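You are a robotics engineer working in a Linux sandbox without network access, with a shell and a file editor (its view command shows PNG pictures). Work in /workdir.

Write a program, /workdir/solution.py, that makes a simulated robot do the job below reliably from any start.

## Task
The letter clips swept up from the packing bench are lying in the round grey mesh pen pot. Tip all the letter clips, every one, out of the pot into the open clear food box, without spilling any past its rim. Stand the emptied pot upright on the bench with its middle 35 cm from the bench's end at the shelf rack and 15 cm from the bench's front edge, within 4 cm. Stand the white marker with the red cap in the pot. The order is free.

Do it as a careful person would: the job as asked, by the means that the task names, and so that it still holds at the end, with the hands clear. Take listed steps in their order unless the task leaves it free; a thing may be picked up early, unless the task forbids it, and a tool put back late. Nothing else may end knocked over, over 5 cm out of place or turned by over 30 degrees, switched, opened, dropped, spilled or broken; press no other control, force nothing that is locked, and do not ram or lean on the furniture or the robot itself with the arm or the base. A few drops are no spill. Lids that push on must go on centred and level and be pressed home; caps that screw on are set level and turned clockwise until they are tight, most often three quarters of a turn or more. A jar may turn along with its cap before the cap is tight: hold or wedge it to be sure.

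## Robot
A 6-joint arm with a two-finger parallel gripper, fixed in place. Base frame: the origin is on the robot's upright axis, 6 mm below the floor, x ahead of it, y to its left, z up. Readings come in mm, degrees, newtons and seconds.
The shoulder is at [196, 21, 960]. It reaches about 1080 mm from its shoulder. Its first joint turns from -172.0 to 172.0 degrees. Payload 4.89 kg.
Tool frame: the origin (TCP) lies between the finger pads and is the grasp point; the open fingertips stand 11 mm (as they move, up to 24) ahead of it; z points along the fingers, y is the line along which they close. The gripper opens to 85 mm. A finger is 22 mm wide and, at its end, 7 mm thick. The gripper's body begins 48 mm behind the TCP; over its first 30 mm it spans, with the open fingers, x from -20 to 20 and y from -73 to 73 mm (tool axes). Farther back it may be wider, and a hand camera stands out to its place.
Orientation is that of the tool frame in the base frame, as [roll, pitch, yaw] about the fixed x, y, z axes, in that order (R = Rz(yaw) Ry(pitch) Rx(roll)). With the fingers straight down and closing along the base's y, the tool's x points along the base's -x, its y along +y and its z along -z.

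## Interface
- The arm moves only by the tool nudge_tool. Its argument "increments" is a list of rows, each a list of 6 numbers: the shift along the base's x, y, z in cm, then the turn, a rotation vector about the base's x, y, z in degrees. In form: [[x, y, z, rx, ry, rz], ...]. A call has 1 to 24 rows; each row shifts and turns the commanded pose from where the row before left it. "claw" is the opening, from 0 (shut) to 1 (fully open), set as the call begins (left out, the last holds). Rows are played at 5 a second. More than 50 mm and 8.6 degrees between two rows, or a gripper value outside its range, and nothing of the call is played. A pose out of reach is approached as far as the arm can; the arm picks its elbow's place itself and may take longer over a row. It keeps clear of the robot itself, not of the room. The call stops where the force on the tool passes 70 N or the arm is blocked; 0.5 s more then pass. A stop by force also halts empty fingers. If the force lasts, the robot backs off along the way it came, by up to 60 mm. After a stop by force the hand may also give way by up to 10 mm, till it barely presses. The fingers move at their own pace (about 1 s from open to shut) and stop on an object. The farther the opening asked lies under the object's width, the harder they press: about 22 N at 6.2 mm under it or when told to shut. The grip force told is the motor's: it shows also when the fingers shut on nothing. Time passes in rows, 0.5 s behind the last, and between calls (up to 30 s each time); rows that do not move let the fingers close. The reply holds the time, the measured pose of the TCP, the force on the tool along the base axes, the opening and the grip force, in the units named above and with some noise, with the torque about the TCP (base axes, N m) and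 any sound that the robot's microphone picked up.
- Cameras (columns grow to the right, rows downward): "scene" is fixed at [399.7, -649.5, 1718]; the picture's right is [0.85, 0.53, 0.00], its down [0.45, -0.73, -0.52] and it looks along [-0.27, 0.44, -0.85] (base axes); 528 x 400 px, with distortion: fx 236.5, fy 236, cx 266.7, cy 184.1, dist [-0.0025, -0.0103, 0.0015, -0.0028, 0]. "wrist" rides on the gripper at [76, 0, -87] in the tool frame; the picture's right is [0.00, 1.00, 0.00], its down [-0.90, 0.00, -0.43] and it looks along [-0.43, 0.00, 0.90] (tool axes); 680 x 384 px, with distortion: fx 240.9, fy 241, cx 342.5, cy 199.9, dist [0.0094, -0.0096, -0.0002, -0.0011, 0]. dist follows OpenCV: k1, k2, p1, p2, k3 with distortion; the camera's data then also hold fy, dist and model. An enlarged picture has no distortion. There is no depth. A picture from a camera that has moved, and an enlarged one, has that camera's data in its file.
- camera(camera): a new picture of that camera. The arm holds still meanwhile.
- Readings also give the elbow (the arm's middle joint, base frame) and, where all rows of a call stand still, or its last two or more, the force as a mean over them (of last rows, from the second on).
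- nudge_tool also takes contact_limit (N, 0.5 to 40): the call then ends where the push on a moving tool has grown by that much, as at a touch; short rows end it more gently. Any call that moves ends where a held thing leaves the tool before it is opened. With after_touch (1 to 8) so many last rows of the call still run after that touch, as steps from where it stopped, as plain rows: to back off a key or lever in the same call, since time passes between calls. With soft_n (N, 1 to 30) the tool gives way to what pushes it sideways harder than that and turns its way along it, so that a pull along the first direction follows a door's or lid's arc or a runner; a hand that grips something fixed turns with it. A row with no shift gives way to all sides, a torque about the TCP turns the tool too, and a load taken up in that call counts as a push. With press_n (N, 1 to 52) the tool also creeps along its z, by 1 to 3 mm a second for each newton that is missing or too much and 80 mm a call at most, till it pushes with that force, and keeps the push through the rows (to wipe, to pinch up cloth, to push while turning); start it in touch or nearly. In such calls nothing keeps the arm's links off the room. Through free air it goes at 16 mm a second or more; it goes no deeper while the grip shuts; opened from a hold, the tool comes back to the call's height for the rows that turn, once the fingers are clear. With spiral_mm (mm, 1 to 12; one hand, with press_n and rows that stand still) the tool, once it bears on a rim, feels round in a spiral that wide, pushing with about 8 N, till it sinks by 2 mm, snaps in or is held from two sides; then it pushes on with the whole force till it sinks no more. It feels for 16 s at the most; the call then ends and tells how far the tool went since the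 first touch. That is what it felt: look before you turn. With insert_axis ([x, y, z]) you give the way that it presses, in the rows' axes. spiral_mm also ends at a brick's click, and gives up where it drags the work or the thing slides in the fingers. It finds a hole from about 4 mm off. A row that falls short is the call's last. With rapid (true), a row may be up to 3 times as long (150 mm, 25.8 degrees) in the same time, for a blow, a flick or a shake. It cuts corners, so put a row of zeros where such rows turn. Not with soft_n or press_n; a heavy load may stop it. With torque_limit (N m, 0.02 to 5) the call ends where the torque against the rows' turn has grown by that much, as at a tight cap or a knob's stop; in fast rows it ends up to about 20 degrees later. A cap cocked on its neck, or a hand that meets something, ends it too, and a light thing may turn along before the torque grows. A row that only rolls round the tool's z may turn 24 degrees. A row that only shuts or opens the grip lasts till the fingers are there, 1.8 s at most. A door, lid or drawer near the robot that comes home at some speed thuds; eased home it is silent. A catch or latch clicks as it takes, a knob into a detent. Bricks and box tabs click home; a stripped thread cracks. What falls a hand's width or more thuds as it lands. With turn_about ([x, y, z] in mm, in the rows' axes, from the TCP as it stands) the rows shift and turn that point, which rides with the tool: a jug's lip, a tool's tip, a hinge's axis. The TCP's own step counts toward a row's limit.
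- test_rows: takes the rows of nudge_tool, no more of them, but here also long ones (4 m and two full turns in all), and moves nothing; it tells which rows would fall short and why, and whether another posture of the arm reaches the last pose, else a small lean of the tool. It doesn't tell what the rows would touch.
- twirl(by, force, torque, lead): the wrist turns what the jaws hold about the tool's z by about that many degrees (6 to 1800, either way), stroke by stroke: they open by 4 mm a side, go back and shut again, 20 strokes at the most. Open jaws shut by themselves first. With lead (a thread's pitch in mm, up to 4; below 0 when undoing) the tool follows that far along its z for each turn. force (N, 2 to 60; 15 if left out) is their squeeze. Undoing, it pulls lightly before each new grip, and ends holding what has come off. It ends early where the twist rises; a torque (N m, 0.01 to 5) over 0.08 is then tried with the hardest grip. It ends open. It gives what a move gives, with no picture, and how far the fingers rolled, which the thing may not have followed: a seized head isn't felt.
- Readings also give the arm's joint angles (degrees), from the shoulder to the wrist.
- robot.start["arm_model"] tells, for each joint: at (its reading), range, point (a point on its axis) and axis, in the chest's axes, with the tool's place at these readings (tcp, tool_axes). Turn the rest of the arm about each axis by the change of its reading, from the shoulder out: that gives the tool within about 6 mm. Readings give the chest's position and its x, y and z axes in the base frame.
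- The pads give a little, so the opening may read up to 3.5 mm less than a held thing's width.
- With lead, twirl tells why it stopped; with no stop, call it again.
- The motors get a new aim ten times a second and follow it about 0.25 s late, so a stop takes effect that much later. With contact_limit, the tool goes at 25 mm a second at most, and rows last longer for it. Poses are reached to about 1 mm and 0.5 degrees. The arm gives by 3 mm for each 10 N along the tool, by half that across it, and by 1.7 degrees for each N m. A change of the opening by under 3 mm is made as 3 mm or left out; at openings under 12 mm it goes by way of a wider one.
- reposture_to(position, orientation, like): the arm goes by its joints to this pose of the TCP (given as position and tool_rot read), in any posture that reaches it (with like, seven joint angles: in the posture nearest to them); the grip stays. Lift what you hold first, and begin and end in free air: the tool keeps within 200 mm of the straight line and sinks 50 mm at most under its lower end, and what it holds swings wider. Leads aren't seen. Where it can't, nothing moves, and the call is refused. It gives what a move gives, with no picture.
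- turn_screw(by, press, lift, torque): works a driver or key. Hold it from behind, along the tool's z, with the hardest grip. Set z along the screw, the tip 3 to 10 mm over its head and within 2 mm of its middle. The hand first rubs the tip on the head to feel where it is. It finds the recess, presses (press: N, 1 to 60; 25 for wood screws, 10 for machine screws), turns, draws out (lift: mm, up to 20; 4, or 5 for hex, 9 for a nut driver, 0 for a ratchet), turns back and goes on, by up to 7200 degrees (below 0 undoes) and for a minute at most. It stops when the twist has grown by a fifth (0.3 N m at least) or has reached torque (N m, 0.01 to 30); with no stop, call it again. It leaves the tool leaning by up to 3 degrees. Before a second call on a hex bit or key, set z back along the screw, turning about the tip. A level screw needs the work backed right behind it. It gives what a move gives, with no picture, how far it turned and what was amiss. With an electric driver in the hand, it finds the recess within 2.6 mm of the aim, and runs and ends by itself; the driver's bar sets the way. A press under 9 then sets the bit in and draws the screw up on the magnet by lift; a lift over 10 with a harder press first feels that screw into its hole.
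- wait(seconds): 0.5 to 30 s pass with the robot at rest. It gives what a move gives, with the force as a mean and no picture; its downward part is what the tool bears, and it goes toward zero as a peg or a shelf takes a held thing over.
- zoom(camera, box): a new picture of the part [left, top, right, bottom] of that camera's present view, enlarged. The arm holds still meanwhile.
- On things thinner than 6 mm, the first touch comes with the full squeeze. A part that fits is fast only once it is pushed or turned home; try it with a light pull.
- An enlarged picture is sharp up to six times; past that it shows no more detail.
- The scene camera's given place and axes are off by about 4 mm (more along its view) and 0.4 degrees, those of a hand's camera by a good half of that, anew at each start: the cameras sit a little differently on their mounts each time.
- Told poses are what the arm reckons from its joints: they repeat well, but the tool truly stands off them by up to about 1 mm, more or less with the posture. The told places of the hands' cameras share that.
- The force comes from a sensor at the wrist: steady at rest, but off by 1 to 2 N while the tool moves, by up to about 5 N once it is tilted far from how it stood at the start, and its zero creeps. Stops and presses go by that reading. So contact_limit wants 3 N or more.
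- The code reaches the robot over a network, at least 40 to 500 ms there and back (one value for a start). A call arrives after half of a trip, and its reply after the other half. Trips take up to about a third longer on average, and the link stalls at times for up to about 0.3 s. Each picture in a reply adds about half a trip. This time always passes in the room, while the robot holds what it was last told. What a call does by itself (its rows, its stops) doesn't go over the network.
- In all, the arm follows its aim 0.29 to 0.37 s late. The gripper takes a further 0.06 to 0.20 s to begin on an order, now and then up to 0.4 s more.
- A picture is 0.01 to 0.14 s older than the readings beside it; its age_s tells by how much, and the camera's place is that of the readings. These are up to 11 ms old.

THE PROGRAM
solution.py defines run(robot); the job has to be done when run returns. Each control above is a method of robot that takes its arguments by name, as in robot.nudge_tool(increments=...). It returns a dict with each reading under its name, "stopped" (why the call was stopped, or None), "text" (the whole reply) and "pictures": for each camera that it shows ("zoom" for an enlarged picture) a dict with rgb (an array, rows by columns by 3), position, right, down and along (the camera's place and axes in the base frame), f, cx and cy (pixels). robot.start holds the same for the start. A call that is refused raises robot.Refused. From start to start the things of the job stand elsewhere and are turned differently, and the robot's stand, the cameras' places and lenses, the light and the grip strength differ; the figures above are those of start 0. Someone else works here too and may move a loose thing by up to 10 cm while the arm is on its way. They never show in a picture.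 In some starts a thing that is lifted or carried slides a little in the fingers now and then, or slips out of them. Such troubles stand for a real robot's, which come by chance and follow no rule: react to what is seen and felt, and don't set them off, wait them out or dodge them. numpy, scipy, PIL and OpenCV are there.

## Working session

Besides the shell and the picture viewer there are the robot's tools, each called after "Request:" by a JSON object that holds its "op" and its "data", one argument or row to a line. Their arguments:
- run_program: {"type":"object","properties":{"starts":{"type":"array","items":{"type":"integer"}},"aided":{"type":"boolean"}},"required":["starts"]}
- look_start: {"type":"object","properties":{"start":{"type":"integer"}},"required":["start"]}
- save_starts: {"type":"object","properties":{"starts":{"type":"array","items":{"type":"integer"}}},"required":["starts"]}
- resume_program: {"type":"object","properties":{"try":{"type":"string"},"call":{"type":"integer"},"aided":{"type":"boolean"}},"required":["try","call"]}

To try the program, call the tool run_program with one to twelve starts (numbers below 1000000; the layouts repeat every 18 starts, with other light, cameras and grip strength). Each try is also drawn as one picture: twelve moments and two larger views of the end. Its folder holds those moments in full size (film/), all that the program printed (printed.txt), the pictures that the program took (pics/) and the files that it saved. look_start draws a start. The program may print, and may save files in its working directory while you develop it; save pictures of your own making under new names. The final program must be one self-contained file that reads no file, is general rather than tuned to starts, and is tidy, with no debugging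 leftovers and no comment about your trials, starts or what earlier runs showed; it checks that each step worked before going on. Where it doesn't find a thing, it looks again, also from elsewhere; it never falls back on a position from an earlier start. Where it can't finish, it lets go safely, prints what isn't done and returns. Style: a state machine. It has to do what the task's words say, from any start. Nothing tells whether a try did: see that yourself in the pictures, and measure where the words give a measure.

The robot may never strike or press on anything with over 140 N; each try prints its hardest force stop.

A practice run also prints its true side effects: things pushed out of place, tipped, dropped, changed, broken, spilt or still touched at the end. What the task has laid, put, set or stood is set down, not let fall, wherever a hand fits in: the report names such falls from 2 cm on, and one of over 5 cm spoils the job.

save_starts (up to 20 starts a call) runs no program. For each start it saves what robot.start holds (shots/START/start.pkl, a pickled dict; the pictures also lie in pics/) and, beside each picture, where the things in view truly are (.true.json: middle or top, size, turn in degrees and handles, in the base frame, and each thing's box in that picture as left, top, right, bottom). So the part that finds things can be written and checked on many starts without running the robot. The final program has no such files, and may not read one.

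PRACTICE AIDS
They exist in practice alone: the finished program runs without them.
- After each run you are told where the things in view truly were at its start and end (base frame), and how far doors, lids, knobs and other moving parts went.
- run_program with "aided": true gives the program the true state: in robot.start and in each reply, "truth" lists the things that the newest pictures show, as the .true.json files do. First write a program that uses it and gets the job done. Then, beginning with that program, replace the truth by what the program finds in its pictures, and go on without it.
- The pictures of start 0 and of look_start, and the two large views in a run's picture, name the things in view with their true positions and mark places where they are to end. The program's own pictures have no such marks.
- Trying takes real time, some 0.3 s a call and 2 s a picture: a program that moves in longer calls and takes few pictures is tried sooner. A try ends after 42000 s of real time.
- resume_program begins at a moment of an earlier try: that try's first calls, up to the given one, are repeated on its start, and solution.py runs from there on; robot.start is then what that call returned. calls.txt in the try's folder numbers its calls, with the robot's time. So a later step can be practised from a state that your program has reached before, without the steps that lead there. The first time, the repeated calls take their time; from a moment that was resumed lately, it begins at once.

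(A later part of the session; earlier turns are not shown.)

Request:
{"op": "run_program", "data": {
  "starts": [75,76,77,78,79,80,81,82,83,84,85,86]
}}

```text
start 75: the program ran to its end; ended at 171 s after 71 calls; force stops 0; side effects: none; picture: runs/036_start75/film.png
truly, at the start (base frame, mm): pen pot middle [454.0, -351.0, 954.0], turned -179.0 degrees; food box middle [703.0, -64.0, 936.0], turned -88.0 degrees; packing bench top [818.0, -373.0, 906.0], turned -97.0 degrees; marker pen middle [822.0, -91.0, 914.0], turned -7.0 degrees
truly, at the end (base frame, mm): pen pot middle [615.0, 107.0, 954.0], turned 158.0 degrees; food box middle [703.0, -64.0, 936.0], turned -88.0 degrees; letter clip middle [705.0, -52.0, 917.0], turned -88.0 degrees; letter clip middle [706.0, -87.0, 917.0], turned -79.0 degrees; letter clip middle [698.0, -110.0, 927.0], turned -118.0 degrees; packing bench top [818.0, -373.0, 906.0], turned -97.0 degrees; marker pen middle [615.0, 106.0, 969.0], turned 67.0 degrees; marker cap middle [616.0, 107.0, 1021.0], turned 67.0 degrees; clip tail middle [709.0, -51.0, 911.0], turned to -0.0 degrees (shut 0.0, open 22.0); clip tail middle [710.0, -86.0, 911.0], turned to -0.0 degrees (shut 0.0, open 22.0); clip tail middle [701.0, -109.0, 921.0], turned to -0.0 degrees (shut 0.0, open 22.0); cleaning cloth middle [870.0, 225.0, 918.0], its own corners [[800.0, 301.0, 908.0], [795.0, 288.0, 914.0], [788.0, 290.0, 920.0], [809.0, 301.0, 926.0]], 28% lying open; top drawer middle [709.0, 84.0, 775.0], slid to 0.0 (shut 0.0, open 475.0)
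truly, parts that move: clip tail turns from 0 (shut) to 22 (open) degrees: -0 at the start, -0 to -0 on the way, -0 at the end; kitchen scale tare button slides from 0 (shut) to 2 (open) mm: -0 at the start, -0 to -0 on the way, -0 at the end; top drawer slides from 0 (shut) to 475 (open) mm: 0 at the start, 0 to 0 on the way, 0 at the end; second drawer slides from 0 (shut) to 475 (open) mm: 0 at the start, 0 to 0 on the way, 0 at the end; clip tail turns from 0 (shut) to 22 (open) degrees: -0 at the start, -0 to -0 on the way, -0 at the end; clip tail turns from 0 (shut) to 22 (open) degrees: -0 at the start, -0 to -0 on the way, -0 at the end; clip tail turns from 0 (shut) to 22 (open) degrees: -0 at the start, -0 to -0 on the way, -0 at the end
The job is done.

start 76: the program ran to its end; ended at 112 s after 52 calls; force stops 0; side effects: pen pot tipped; picture: runs/036_start76/film.png
truly, at the start (base frame, mm): pen pot middle [586.0, -431.0, 959.0], turned -43.0 degrees; food box middle [669.0, -205.0, 941.0], turned -5.0 degrees; letter clip middle [587.0, -430.0, 920.0], turned -43.0 degrees; letter clip middle [587.0, -430.0, 933.0], turned -43.0 degrees; letter clip middle [587.0, -430.0, 946.0], turned -43.0 degrees; packing bench top [869.0, -413.0, 910.0], turned -95.0 degrees; marker pen middle [862.0, -131.0, 919.0], turned -5.0 degrees
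truly, at the end (base frame, mm): pen pot middle [626.0, -522.0, 950.0], turned 24.0 degrees; food box middle [669.0, -205.0, 941.0], turned -5.0 degrees; letter clip middle [619.0, -502.0, 933.0], turned 87.0 degrees; letter clip middle [629.0, -528.0, 933.0], turned 97.0 degrees; letter clip middle [641.0, -557.0, 928.0], turned 112.0 degrees; packing bench top [869.0, -413.0, 910.0], turned -95.0 degrees; marker pen middle [862.0, -131.0, 919.0], turned -5.0 degrees; clip tail middle [616.0, -504.0, 928.0], turned to -0.0 degrees (shut 0.0, open 22.0); clip tail middle [626.0, -531.0, 928.0], turned to -0.0 degrees (shut 0.0, open 22.0); taped box of rice middle [784.0, -536.0, 936.0], turned -92.0 degrees; lid middle [774.0, -686.0, 1026.0], turned -95.0 degrees; takeaway cup middle [772.0, -686.0, 967.0], turned -95.0 degrees; kitchen scale tare button middle [786.0, -371.0, 929.0], slid to -0.0 (shut 0.0, open 2.0); lid middle [764.0, -795.0, 1120.0], turned -95.0 degrees; water bottle middle [764.0, -795.0, 1017.0], turned -95.0 degrees; taped box of noodles middle [914.0, -547.0, 936.0], turned -99.0 degrees
truly, parts that move: clip tail turns from 0 (shut) to 22 (open) degrees: -0 at the start, -0 to -0 on the way, -0 at the end; top drawer slides from 0 (shut) to 475 (open) mm: 0 at the start, 0 to 0 on the way, 0 at the end; second drawer slides from 0 (shut) to 475 (open) mm: 0 at the start, 0 to 0 on the way, 0 at the end; kitchen scale tare button slides from 0 (shut) to 2 (open) mm: -0 at the start, -0 to -0 on the way, -0 at the end; clip tail turns from 0 (shut) to 22 (open) degrees: -0 at the start, -0 to -0 on the way, -0 at the end; clip tail turns from 0 (shut) to 22 (open) degrees: -0 at the start, -0 to -0 on the way, -0 at the end; clip tail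 turns from 0 (shut) to 22 (open) degrees: -0 at the start, -0 to -0 on the way, -0 at the end; clip tail turns from 0 (shut) to 22 (open) degrees: -0 at the start, -0 to -0 on the way, -0 at the end
Setback in take_pot: the pot slipped out of the fingers
Giving up: the arm can't reach where it has to go
Not done: tipping the clips into the box; standing the pot at its place; standing the marker in the pot
Not sure that every clip is in the box: the full pot fell over, and one may be lost.

start 77: the program ran to its end; ended at 155 s after 70 calls; force stops 0; side effects: none; picture: runs/036_start77/film.png
truly, at the start (base frame, mm): pen pot middle [550.0, -119.0, 951.0], turned 108.0 degrees; food box middle [731.0, -28.0, 932.0], turned 3.0 degrees; letter clip middle [548.0, -120.0, 912.0], turned 108.0 degrees; letter clip middle [548.0, -120.0, 925.0], turned 108.0 degrees; letter clip middle [548.0, -120.0, 938.0], turned 108.0 degrees; packing bench top [898.0, -314.0, 902.0], turned -91.0 degrees; marker pen middle [874.0, -33.0, 911.0], turned -1.0 degrees; clip tail middle [552.0, -118.0, 943.0], turned to -0.0 degrees (shut 0.0, open 22.0)
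truly, at the end (base frame, mm): pen pot middle [646.0, 143.0, 951.0], turned 128.0 degrees; food box middle [730.0, -27.0, 932.0], turned 3.0 degrees; letter clip middle [719.0, -22.0, 920.0], turned -89.0 degrees; letter clip middle [686.0, -31.0, 912.0], turned -90.0 degrees; packing bench top [898.0, -314.0, 902.0], turned -91.0 degrees; marker pen middle [646.0, 143.0, 966.0], turned 70.0 degrees; marker cap middle [646.0, 145.0, 1018.0], turned 70.0 degrees; clip tail middle [717.0, -22.0, 927.0], turned to -0.0 degrees (shut 0.0, open 22.0); clip tail middle [682.0, -31.0, 917.0], turned to -0.0 degrees (shut 0.0, open 22.0); clip tail middle [766.0, -19.0, 917.0], turned to -0.0 degrees (shut 0.0, open 22.0); cleaning cloth middle [890.0, 286.0, 915.0], its own corners [[812.0, 355.0, 905.0], [809.0, 341.0, 911.0], [801.0, 342.0, 917.0], [821.0, 355.0, 923.0]], 28% lying open; top drawer middle [743.0, 129.0, 772.0], slid to 0.0 (shut 0.0, open 475.0)
truly, parts that move: clip tail turns from 0 (shut) to 22 (open) degrees: -0 at the start, -0 to -0 on the way, -0 at the end; top drawer slides from 0 (shut) to 475 (open) mm: 0 at the start, 0 to 0 on the way, 0 at the end; second drawer slides from 0 (shut) to 475 (open) mm: 0 at the start, 0 to 0 on the way, 0 at the end; clip tail turns from 0 (shut) to 22 (open) degrees: -0 at the start, -0 to -0 on the way, -0 at the end; clip tail turns from 0 (shut) to 22 (open) degrees: -0 at the start, -0 to -0 on the way, -0 at the end; clip tail turns from 0 (shut) to 22 (open) degrees: -0 at the start, -0 to -0 on the way, -0 at the end; kitchen scale tare button slides from 0 (shut) to 2 (open) mm: -0 at the start, -0 to -0 on the way, -0 at the end; clip tail turns from 0 (shut) to 22 (open) degrees: -0 at the start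, -0 to -0 on the way, -0 at the end
The job is done.

start 78: the program ran to its end; ended at 169 s after 71 calls; force stops 0; side effects: none; picture: runs/036_start78/film.png
truly, at the start (base frame, mm): pen pot middle [554.0, -349.0, 955.0], turned 143.0 degrees; food box middle [696.0, -159.0, 936.0], turned 99.0 degrees; letter clip middle [553.0, -351.0, 916.0], turned 143.0 degrees; letter clip middle [553.0, -351.0, 929.0], turned 143.0 degrees; letter clip middle [553.0, -351.0, 942.0], turned 143.0 degrees; packing bench top [923.0, -386.0, 906.0], turned -93.0 degrees; marker pen middle [907.0, -104.0, 915.0], turned -3.0 degrees
truly, at the end (base frame, mm): pen pot middle [685.0, 80.0, 955.0], turned 111.0 degrees; food box middle [697.0, -159.0, 936.0], turned 99.0 degrees; letter clip middle [704.0, -137.0, 922.0], turned 91.0 degrees; letter clip middle [696.0, -110.0, 927.0], turned -89.0 degrees; letter clip middle [694.0, -199.0, 917.0], turned -157.0 degrees; packing bench top [923.0, -386.0, 906.0], turned -93.0 degrees; marker pen middle [683.0, 81.0, 970.0], turned 67.0 degrees; marker cap middle [683.0, 82.0, 1022.0], turned 67.0 degrees; clip tail middle [692.0, -115.0, 930.0], turned to -0.0 degrees (shut 0.0, open 22.0); clip tail middle [700.0, -135.0, 918.0], turned to -0.0 degrees (shut 0.0, open 22.0); cleaning cloth middle [934.0, 214.0, 919.0], its own corners [[859.0, 286.0, 909.0], [855.0, 272.0, 915.0], [847.0, 274.0, 921.0], [868.0, 286.0, 927.0]], 28% lying open; clip tail middle [696.0, -203.0, 912.0], turned to -0.0 degrees (shut 0.0, open 22.0); top drawer middle [783.0, 62.0, 776.0], slid to 0.0 (shut 0.0, open 475.0)
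truly, parts that move: clip tail turns from 0 (shut) to 22 (open) degrees: -0 at the start, -0 to -0 on the way, -0 at the end; top drawer slides from 0 (shut) to 475 (open) mm: 0 at the start, 0 to 0 on the way, 0 at the end; second drawer slides from 0 (shut) to 475 (open) mm: 0 at the start, 0 to 0 on the way, 0 at the end; kitchen scale tare button slides from 0 (shut) to 2 (open) mm: -0 at the start, -0 to -0 on the way, -0 at the end; clip tail turns from 0 (shut) to 22 (open) degrees: -0 at the start, -0 to -0 on the way, -0 at the end; clip tail turns from 0 (shut) to 22 (open) degrees: -0 at the start, -0 to -0 on the way, -0 at the end; clip tail turns from 0 (shut) to 22 (open) degrees: -0 at the start, -0 to -0 on the way, -0 at the end
The job is done.

start 79: the program ran to its end; ended at 381 s after 184 calls; force stops 0; side effects: none; picture: runs/036_start79/film.png
truly, at the start (base frame, mm): pen pot middle [614.0, -382.0, 965.0], turned 93.0 degrees; food box middle [707.0, -5.0, 947.0], turned 64.0 degrees; letter clip middle [612.0, -382.0, 926.0], turned 93.0 degrees; letter clip middle [612.0, -382.0, 939.0], turned 93.0 degrees; letter clip middle [612.0, -382.0, 952.0], turned 93.0 degrees; packing bench top [868.0, -299.0, 916.0], turned -89.0 degrees; marker pen middle [833.0, -19.0, 925.0], turned 1.0 degrees
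truly, at the end (base frame, mm): pen pot middle [600.0, 146.0, 965.0], turned 83.0 degrees; food box middle [707.0, -5.0, 947.0], turned 64.0 degrees; letter clip middle [610.0, 138.0, 926.0], turned 135.0 degrees; letter clip middle [609.0, 130.0, 950.0], turned 120.0 degrees; packing bench top [868.0, -299.0, 916.0], turned -89.0 degrees; marker pen middle [831.0, -19.0, 925.0], turned 1.0 degrees; marker cap middle [834.0, -71.0, 926.0], turned 1.0 degrees; kitchen scale middle [866.0, -209.0, 925.0], turned -89.0 degrees; kitchen scale tare button middle [781.0, -266.0, 935.0], slid to -0.0 (shut 0.0, open 2.0); order slip middle [1076.0, -97.0, 1052.0], its own corners [[1048.0, -75.0, 943.0], [1040.0, -132.0, 942.0], [1117.0, -118.0, 1157.0], [1118.0, -61.0, 1157.0]], 40% lying open; clip tail middle [615.0, 127.0, 951.0], turned to -0.0 degrees (shut 0.0, open 22.0); clip tail middle [613.0, 141.0, 931.0], turned to -0.0 degrees (shut 0.0, open 22.0); clip tail middle [610.0, 155.0, 944.0], turned to -0.0 degrees (shut 0.0, open 22.0); bag of order nine middle [1124.0, -174.0, 1060.0]; taped box of rice middle [795.0, -430.0, 942.0], turned -86.0 degrees; taped box of noodles middle [925.0, -428.0, 942.0], turned -93.0 degrees
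truly, parts that move: clip tail turns from 0 (shut) to 22 (open) degrees: -0 at the start, -0 to -0 on the way, -0 at the end; top drawer slides from 0 (shut) to 475 (open) mm: 0 at the start, 0 to 0 on the way, 0 at the end; second drawer slides from 0 (shut) to 475 (open) mm: 0 at the start, 0 to 0 on the way, 0 at the end; kitchen scale tare button slides from 0 (shut) to 2 (open) mm: -0 at the start, -0 to -0 on the way, -0 at the end; clip tail turns from 0 (shut) to 22 (open) degrees: -0 at the start, -0 to -0 on the way, -0 at the end; clip tail turns from 0 (shut) to 22 (open) degrees: -0 at the start, -0 to -0 on the way, -0 at the end; clip tail turns from 0 (shut) to 22 (open) degrees: -0 at the start, -0 to -0 on the way, -0 at the end; clip tail turns from 0 (shut) to 22 (open) degrees: -0 at the start, -0 to -0 on the way, -0 at the end
Setback in take_pot: the pot slipped out of the fingers
Setback in take_pot: the pot slid in the fingers
Setback in take_pot: the pot slid in the fingers
Setback in take_pot: the pot slipped out of the fingers
Setback in stand_marker: the marker didn't come to stand where it should
Setback in stand_marker: the marker didn't come to stand where it should
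Setback in stand_marker: the marker didn't come to stand where it should
Setback in stand_marker: the marker didn't come to stand where it should
Setback in stand_marker: the marker didn't come to stand where it should
Setback in stand_marker: the marker didn't come to stand where it should
Setback in stand_marker: the marker didn't come to stand where it should
Setback in stand_marker: the marker didn't come to stand where it should
Setback in stand_marker: the marker didn't come to stand where it should
Giving up: too many attempts at recover
Not done: standing the marker in the pot

start 80: the program ran to its end; ended at 150 s after 69 calls; force stops 0; side effects: none; picture: runs/036_start80/film.png
truly, at the start (base frame, mm): pen pot middle [624.0, -158.0, 958.0], turned -110.0 degrees; food box middle [605.0, 55.0, 939.0], turned 170.0 degrees; letter clip middle [626.0, -159.0, 919.0], turned -110.0 degrees; letter clip middle [626.0, -159.0, 931.0], turned -110.0 degrees; letter clip middle [626.0, -158.0, 944.0], turned -110.0 degrees; packing bench top [859.0, -271.0, 909.0], turned -91.0 degrees; marker pen middle [833.0, 10.0, 918.0], turned -1.0 degrees
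truly, at the end (base frame, mm): pen pot middle [608.0, 183.0, 958.0], turned -80.0 degrees; food box middle [605.0, 55.0, 939.0], turned 170.0 degrees; letter clip middle [648.0, 55.0, 920.0], turned 66.0 degrees; letter clip middle [596.0, 61.0, 926.0], turned 88.0 degrees; letter clip middle [561.0, 65.0, 919.0], turned 88.0 degrees; packing bench top [859.0, -271.0, 909.0], turned -91.0 degrees; marker pen middle [609.0, 184.0, 972.0], turned 81.0 degrees; marker cap middle [610.0, 185.0, 1024.0], turned 81.0 degrees; clip tail middle [601.0, 61.0, 930.0], turned to -0.0 degrees (shut 0.0, open 22.0); clip tail middle [565.0, 65.0, 924.0], turned to -0.0 degrees (shut 0.0, open 22.0); clip tail middle [644.0, 57.0, 915.0], turned to -0.0 degrees (shut 0.0, open 22.0); cleaning cloth middle [846.0, 329.0, 921.0], its own corners [[769.0, 398.0, 912.0], [765.0, 383.0, 918.0], [758.0, 385.0, 923.0], [777.0, 398.0, 929.0]], 28% lying open; top drawer middle [701.0, 171.0, 779.0], slid to 0.0 (shut 0.0, open 475.0)
truly, parts that move: clip tail turns from 0 (shut) to 22 (open) degrees: -0 at the start, -0 to -0 on the way, -0 at the end; top drawer slides from 0 (shut) to 475 (open) mm: 0 at the start, 0 to 0 on the way, 0 at the end; clip tail turns from 0 (shut) to 22 (open) degrees: -0 at the start, -0 to -0 on the way, -0 at the end; clip tail turns from 0 (shut) to 22 (open) degrees: -0 at the start, -0 to -0 on the way, -0 at the end; second drawer slides from 0 (shut) to 475 (open) mm: 0 at the start, 0 to 0 on the way, 0 at the end; kitchen scale tare button slides from 0 (shut) to 2 (open) mm: -0 at the start, -0 to -0 on the way, -0 at the end; clip tail turns from 0 (shut) to 22 (open) degrees: -0 at the start, -0 to -0 on the way, -0 at the end; clip tail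 turns from 0 (shut) to 22 (open) degrees: -0 at the start, -0 to -0 on the way, -0 at the end
The job is done.

start 81: the program ran to its end; ended at 334 s after 153 calls; force stops 0; side effects: none; picture: runs/036_start81/film.png
truly, at the start (base frame, mm): pen pot middle [613.0, -249.0, 956.0], turned 12.0 degrees; food box middle [625.0, -81.0, 938.0], turned 140.0 degrees; letter clip middle [613.0, -247.0, 917.0], turned 12.0 degrees; letter clip middle [613.0, -247.0, 930.0], turned 12.0 degrees; letter clip middle [613.0, -247.0, 943.0], turned 12.0 degrees; packing bench top [900.0, -194.0, 907.0], turned -83.0 degrees; marker pen middle [836.0, 81.0, 916.0], turned 7.0 degrees
truly, at the end (base frame, mm): pen pot middle [589.0, 221.0, 956.0], turned -50.0 degrees; food box middle [629.0, -42.0, 938.0], turned 159.0 degrees; letter clip middle [596.0, -22.0, 918.0], turned -48.0 degrees; letter clip middle [633.0, -52.0, 917.0], turned 36.0 degrees; letter clip middle [648.0, -51.0, 941.0], turned -8.0 degrees; packing bench top [900.0, -194.0, 907.0], turned -83.0 degrees; marker pen middle [589.0, 220.0, 971.0], turned 79.0 degrees; marker cap middle [589.0, 221.0, 1023.0], turned 79.0 degrees; clip tail middle [599.0, -19.0, 913.0], turned to -0.0 degrees (shut 0.0, open 22.0); clip tail middle [642.0, -54.0, 942.0], turned to -0.0 degrees (shut 0.0, open 22.0); clip tail middle [636.0, -55.0, 922.0], turned to -0.0 degrees (shut 0.0, open 22.0); cleaning cloth middle [807.0, 399.0, 920.0], its own corners [[721.0, 456.0, 910.0], [719.0, 442.0, 916.0], [711.0, 442.0, 922.0], [729.0, 458.0, 928.0]], 28% lying open; top drawer middle [684.0, 223.0, 777.0], slid to 0.0 (shut 0.0, open 475.0)
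truly, parts that move: clip tail turns from 0 (shut) to 22 (open) degrees: -0 at the start, -0 to -0 on the way, -0 at the end; top drawer slides from 0 (shut) to 475 (open) mm: 0 at the start, 0 to 0 on the way, 0 at the end; second drawer slides from 0 (shut) to 475 (open) mm: 0 at the start, 0 to 0 on the way, 0 at the end; kitchen scale tare button slides from 0 (shut) to 2 (open) mm: -0 at the start, -0 to -0 on the way, -0 at the end; clip tail turns from 0 (shut) to 22 (open) degrees: -0 at the start, -0 to -0 on the way, -0 at the end; clip tail turns from 0 (shut) to 22 (open) degrees: -0 at the start, -0 to -0 on the way, -0 at the end; clip tail turns from 0 (shut) to 22 (open) degrees: -0 at the start, -0 to -0 on the way, -0 at the end; clip tail turns from 0 (shut) to 22 (open) degrees: -0 at the start, -0 to -0 on the way, -0 at the end
Setback in take_pot: the pot slipped out of the fingers
Setback in pour: the box has moved
Setback in take_marker: the marker slipped out of the fingers
Not sure that every clip is in the box: the full pot fell over, and one may be lost.

start 82: the program ran to its end; ended at 157 s after 69 calls; force stops 0; side effects: none; picture: runs/036_start82/film.png
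truly, at the start (base frame, mm): pen pot middle [539.0, -391.0, 965.0], turned -145.0 degrees; food box middle [584.0, -209.0, 946.0], turned -39.0 degrees; packing bench top [917.0, -338.0, 916.0], turned -92.0 degrees; marker pen middle [896.0, -57.0, 925.0], turned -2.0 degrees
truly, at the end (base frame, mm): pen pot middle [669.0, 120.0, 965.0], turned -96.0 degrees; food box middle [584.0, -209.0, 946.0], turned -39.0 degrees; letter clip middle [586.0, -223.0, 927.0], turned 134.0 degrees; letter clip middle [548.0, -193.0, 940.0], turned -40.0 degrees; letter clip middle [547.0, -189.0, 925.0], turned 33.0 degrees; packing bench top [917.0, -338.0, 916.0], turned -92.0 degrees; marker pen middle [670.0, 120.0, 979.0], turned 68.0 degrees; marker cap middle [670.0, 121.0, 1031.0], turned 68.0 degrees; cleaning cloth middle [916.0, 262.0, 928.0], its own corners [[840.0, 332.0, 919.0], [836.0, 318.0, 924.0], [829.0, 320.0, 930.0], [849.0, 332.0, 936.0]], 28% lying open; top drawer middle [768.0, 107.0, 786.0], slid to 0.0 (shut 0.0, open 475.0); clip tail middle [550.0, -190.0, 934.0], turned to -0.0 degrees (shut 0.0, open 22.0); clip tail middle [549.0, -193.0, 931.0], turned to -0.0 degrees (shut 0.0, open 22.0); clip tail middle [583.0, -226.0, 921.0], turned to -0.0 degrees (shut 0.0, open 22.0)
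truly, parts that move: clip tail turns from 0 (shut) to 22 (open) degrees: -0 at the start, -0 to -0 on the way, -0 at the end; clip tail turns from 0 (shut) to 22 (open) degrees: -0 at the start, -0 to -0 on the way, -0 at the end; clip tail turns from 0 (shut) to 22 (open) degrees: -0 at the start, -0 to -0 on the way, -0 at the end; clip tail turns from 0 (shut) to 22 (open) degrees: -0 at the start, -0 to -0 on the way, -0 at the end; top drawer slides from 0 (shut) to 475 (open) mm: 0 at the start, 0 to 0 on the way, 0 at the end; second drawer slides from 0 (shut) to 475 (open) mm: 0 at the start, 0 to 0 on the way, 0 at the end; kitchen scale tare button slides from 0 (shut) to 2 (open) mm: -0 at the start, -0 to -0 on the way, -0 at the end; clip tail turns from 0 (shut) to 22 (open) degrees: -0 at the start, -0 to -0 on the way, -0 at the end
The job is done.

start 83: the program ran to its end; ended at 158 s after 71 calls; force stops 0; side effects: none; picture: runs/036_start83/film.png
truly, at the start (base frame, mm): pen pot middle [538.0, -358.0, 948.0], turned -163.0 degrees; food box middle [743.0, -3.0, 930.0], turned -75.0 degrees; letter clip middle [538.0, -360.0, 909.0], turned -163.0 degrees; letter clip middle [538.0, -360.0, 922.0], turned -163.0 degrees; letter clip middle [538.0, -360.0, 935.0], turned -163.0 degrees; packing bench top [874.0, -295.0, 899.0], turned -91.0 degrees; marker pen middle [847.0, -14.0, 908.0], turned -1.0 degrees
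truly, at the end (base frame, mm): pen pot middle [617.0, 161.0, 948.0], turned 175.0 degrees; food box middle [743.0, -5.0, 930.0], turned -75.0 degrees; letter clip middle [732.0, 38.0, 917.0], turned -22.0 degrees; letter clip middle [735.0, -7.0, 910.0], turned -64.0 degrees; letter clip middle [748.0, -37.0, 916.0], turned -59.0 degrees; packing bench top [874.0, -295.0, 899.0], turned -91.0 degrees; marker pen middle [615.0, 161.0, 963.0], turned 73.0 degrees; marker cap middle [616.0, 162.0, 1015.0], turned 73.0 degrees; clip tail middle [731.0, 43.0, 913.0], turned to -0.0 degrees (shut 0.0, open 22.0); clip tail middle [750.0, -33.0, 911.0], turned to -0.0 degrees (shut 0.0, open 22.0); cleaning cloth middle [860.0, 305.0, 912.0], its own corners [[782.0, 373.0, 902.0], [778.0, 359.0, 908.0], [771.0, 361.0, 914.0], [790.0, 374.0, 920.0]], 28% lying open; top drawer middle [715.0, 147.0, 769.0], slid to 0.0 (shut 0.0, open 475.0)
truly, parts that move: clip tail turns from 0 (shut) to 22 (open) degrees: -0 at the start, -0 to -0 on the way, -0 at the end; clip tail turns from 0 (shut) to 22 (open) degrees: -0 at the start, -0 to -0 on the way, -0 at the end; clip tail turns from 0 (shut) to 22 (open) degrees: -0 at the start, -0 to -0 on the way, -0 at the end; clip tail turns from 0 (shut) to 22 (open) degrees: -0 at the start, -0 to -0 on the way, -0 at the end; top drawer slides from 0 (shut) to 475 (open) mm: 0 at the start, 0 to 0 on the way, 0 at the end; second drawer slides from 0 (shut) to 475 (open) mm: 0 at the start, 0 to 0 on the way, 0 at the end; kitchen scale tare button slides from 0 (shut) to 2 (open) mm: -0 at the start, -0 to -0 on the way, -0 at the end; clip tail turns from 0 (shut) to 22 (open) degrees: -0 at the start, -0 to -0 on the way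, -0 at the end
The job is done.

start 84: the program ran to its end; ended at 161 s after 70 calls; force stops 0; side effects: none; picture: runs/036_start84/film.png
truly, at the start (base frame, mm): pen pot middle [663.0, -373.0, 955.0], turned 89.0 degrees; food box middle [578.0, 19.0, 936.0], turned -177.0 degrees; letter clip middle [661.0, -373.0, 916.0], turned 89.0 degrees; letter clip middle [661.0, -373.0, 929.0], turned 89.0 degrees; letter clip middle [662.0, -373.0, 942.0], turned 89.0 degrees; packing bench top [901.0, -323.0, 906.0], turned -93.0 degrees; marker pen middle [886.0, -41.0, 915.0], turned -3.0 degrees
truly, at the end (base frame, mm): pen pot middle [662.0, 135.0, 955.0], turned 131.0 degrees; food box middle [577.0, 23.0, 936.0], turned -178.0 degrees; letter clip middle [562.0, 36.0, 925.0], turned -85.0 degrees; letter clip middle [581.0, 6.0, 923.0], turned -87.0 degrees; letter clip middle [542.0, 9.0, 917.0], turned -87.0 degrees; packing bench top [901.0, -323.0, 906.0], turned -93.0 degrees; marker pen middle [660.0, 136.0, 970.0], turned 74.0 degrees; marker cap middle [661.0, 137.0, 1022.0], turned 74.0 degrees; clip tail middle [579.0, 6.0, 929.0], turned to -0.0 degrees (shut 0.0, open 22.0); clip tail middle [566.0, 34.0, 921.0], turned to -0.0 degrees (shut 0.0, open 22.0); cleaning cloth middle [913.0, 277.0, 919.0], its own corners [[838.0, 349.0, 909.0], [834.0, 335.0, 915.0], [827.0, 336.0, 921.0], [847.0, 349.0, 927.0]], 28% lying open; top drawer middle [761.0, 125.0, 776.0], slid to 0.0 (shut 0.0, open 475.0)
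truly, parts that move: clip tail turns from 0 (shut) to 22 (open) degrees: -0 at the start, -0 to -0 on the way, -0 at the end; top drawer slides from 0 (shut) to 475 (open) mm: 0 at the start, 0 to 0 on the way, 0 at the end; second drawer slides from 0 (shut) to 475 (open) mm: 0 at the start, 0 to 0 on the way, 0 at the end; kitchen scale tare button slides from 0 (shut) to 2 (open) mm: -0 at the start, -0 to -0 on the way, -0 at the end; clip tail turns from 0 (shut) to 22 (open) degrees: -0 at the start, -0 to -0 on the way, -0 at the end; clip tail turns from 0 (shut) to 22 (open) degrees: -0 at the start, -0 to -0 on the way, -0 at the end; clip tail turns from 0 (shut) to 22 (open) degrees: -0 at the start, -0 to -0 on the way, -0 at the end
The job is done.

start 85: the program ran to its end; ended at 154 s after 69 calls; force stops 0; side effects: none; picture: runs/036_start85/film.png
truly, at the start (base frame, mm): pen pot middle [679.0, -460.0, 956.0], turned 36.0 degrees; food box middle [653.0, -66.0, 937.0], turned 166.0 degrees; letter clip middle [678.0, -459.0, 917.0], turned 36.0 degrees; letter clip middle [678.0, -459.0, 929.0], turned 36.0 degrees; letter clip middle [678.0, -459.0, 942.0], turned 36.0 degrees; packing bench top [921.0, -285.0, 907.0], turned -87.0 degrees; marker pen middle [875.0, -6.0, 916.0], turned 3.0 degrees
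truly, at the end (base frame, mm): pen pot middle [633.0, 150.0, 956.0], turned 83.0 degrees; food box middle [652.0, -65.0, 937.0], turned 165.0 degrees; letter clip middle [690.0, -66.0, 917.0], turned -102.0 degrees; letter clip middle [647.0, -47.0, 924.0], turned -100.0 degrees; letter clip middle [607.0, -52.0, 917.0], turned -100.0 degrees; packing bench top [921.0, -285.0, 907.0], turned -87.0 degrees; marker pen middle [629.0, 149.0, 970.0], turned 73.0 degrees; marker cap middle [630.0, 150.0, 1022.0], turned 73.0 degrees; clip tail middle [645.0, -47.0, 930.0], turned to -0.0 degrees (shut 0.0, open 22.0); clip tail middle [603.0, -52.0, 922.0], turned to -0.0 degrees (shut 0.0, open 22.0); clip tail middle [686.0, -65.0, 922.0], turned to -0.0 degrees (shut 0.0, open 22.0); cleaning cloth middle [865.0, 313.0, 919.0], its own corners [[783.0, 375.0, 910.0], [780.0, 361.0, 916.0], [773.0, 362.0, 921.0], [792.0, 376.0, 927.0]], 28% lying open; top drawer middle [732.0, 145.0, 777.0], slid to 0.0 (shut 0.0, open 475.0)
truly, parts that move: clip tail turns from 0 (shut) to 22 (open) degrees: -0 at the start, -0 to -0 on the way, -0 at the end; top drawer slides from 0 (shut) to 475 (open) mm: 0 at the start, 0 to 0 on the way, 0 at the end; second drawer slides from 0 (shut) to 475 (open) mm: 0 at the start, 0 to 0 on the way, 0 at the end; kitchen scale tare button slides from 0 (shut) to 2 (open) mm: -0 at the start, -0 to -0 on the way, -0 at the end; clip tail turns from 0 (shut) to 22 (open) degrees: -0 at the start, -0 to -0 on the way, -0 at the end; clip tail turns from 0 (shut) to 22 (open) degrees: -0 at the start, -0 to -0 on the way, -0 at the end; clip tail turns from 0 (shut) to 22 (open) degrees: -0 at the start, -0 to -0 on the way, -0 at the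 end
The job is done.

start 86: the program ran to its end; ended at 160 s after 70 calls; force stops 0; side effects: none; picture: runs/036_start86/film.png
truly, at the start (base frame, mm): pen pot middle [680.0, -187.0, 962.0], turned 148.0 degrees; food box middle [598.0, -20.0, 943.0], turned -178.0 degrees; letter clip middle [679.0, -188.0, 923.0], turned 148.0 degrees; packing bench top [945.0, -276.0, 913.0], turned -89.0 degrees; marker pen middle [911.0, 4.0, 922.0], turned 1.0 degrees
truly, at the end (base frame, mm): pen pot middle [678.0, 166.0, 962.0], turned -177.0 degrees; food box middle [598.0, -20.0, 943.0], turned -178.0 degrees; letter clip middle [610.0, -32.0, 924.0], turned -67.0 degrees; letter clip middle [572.0, -39.0, 940.0], turned -71.0 degrees; letter clip middle [550.0, -32.0, 934.0], turned 19.0 degrees; packing bench top [945.0, -276.0, 913.0], turned -89.0 degrees; marker pen middle [677.0, 165.0, 976.0], turned 74.0 degrees; marker cap middle [677.0, 166.0, 1028.0], turned 74.0 degrees; clip tail middle [576.0, -38.0, 945.0], turned to -0.0 degrees (shut 0.0, open 22.0); clip tail middle [614.0, -30.0, 919.0], turned to -0.0 degrees (shut 0.0, open 22.0); clip tail middle [556.0, -34.0, 936.0], turned to -0.0 degrees (shut 0.0, open 22.0); cleaning cloth middle [916.0, 324.0, 925.0], its own corners [[836.0, 390.0, 916.0], [833.0, 376.0, 922.0], [826.0, 377.0, 927.0], [845.0, 390.0, 934.0]], 28% lying open; top drawer middle [775.0, 162.0, 783.0], slid to 0.0 (shut 0.0, open 475.0)
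truly, parts that move: clip tail turns from 0 (shut) to 22 (open) degrees: -0 at the start, -0 to -0 on the way, -0 at the end; top drawer slides from 0 (shut) to 475 (open) mm: 0 at the start, 0 to 0 on the way, 0 at the end; second drawer slides from 0 (shut) to 475 (open) mm: 0 at the start, 0 to 0 on the way, 0 at the end; kitchen scale tare button slides from 0 (shut) to 2 (open) mm: -0 at the start, -0 to -0 on the way, -0 at the end; clip tail turns from 0 (shut) to 22 (open) degrees: -0 at the start, -0 to -0 on the way, -0 at the end; clip tail turns from 0 (shut) to 22 (open) degrees: -0 at the start, -0 to -0 on the way, -0 at the end; clip tail turns from 0 (shut) to 22 (open) degrees: -0 at the start, -0 to -0 on the way, -0 at the end
The job is done.
```

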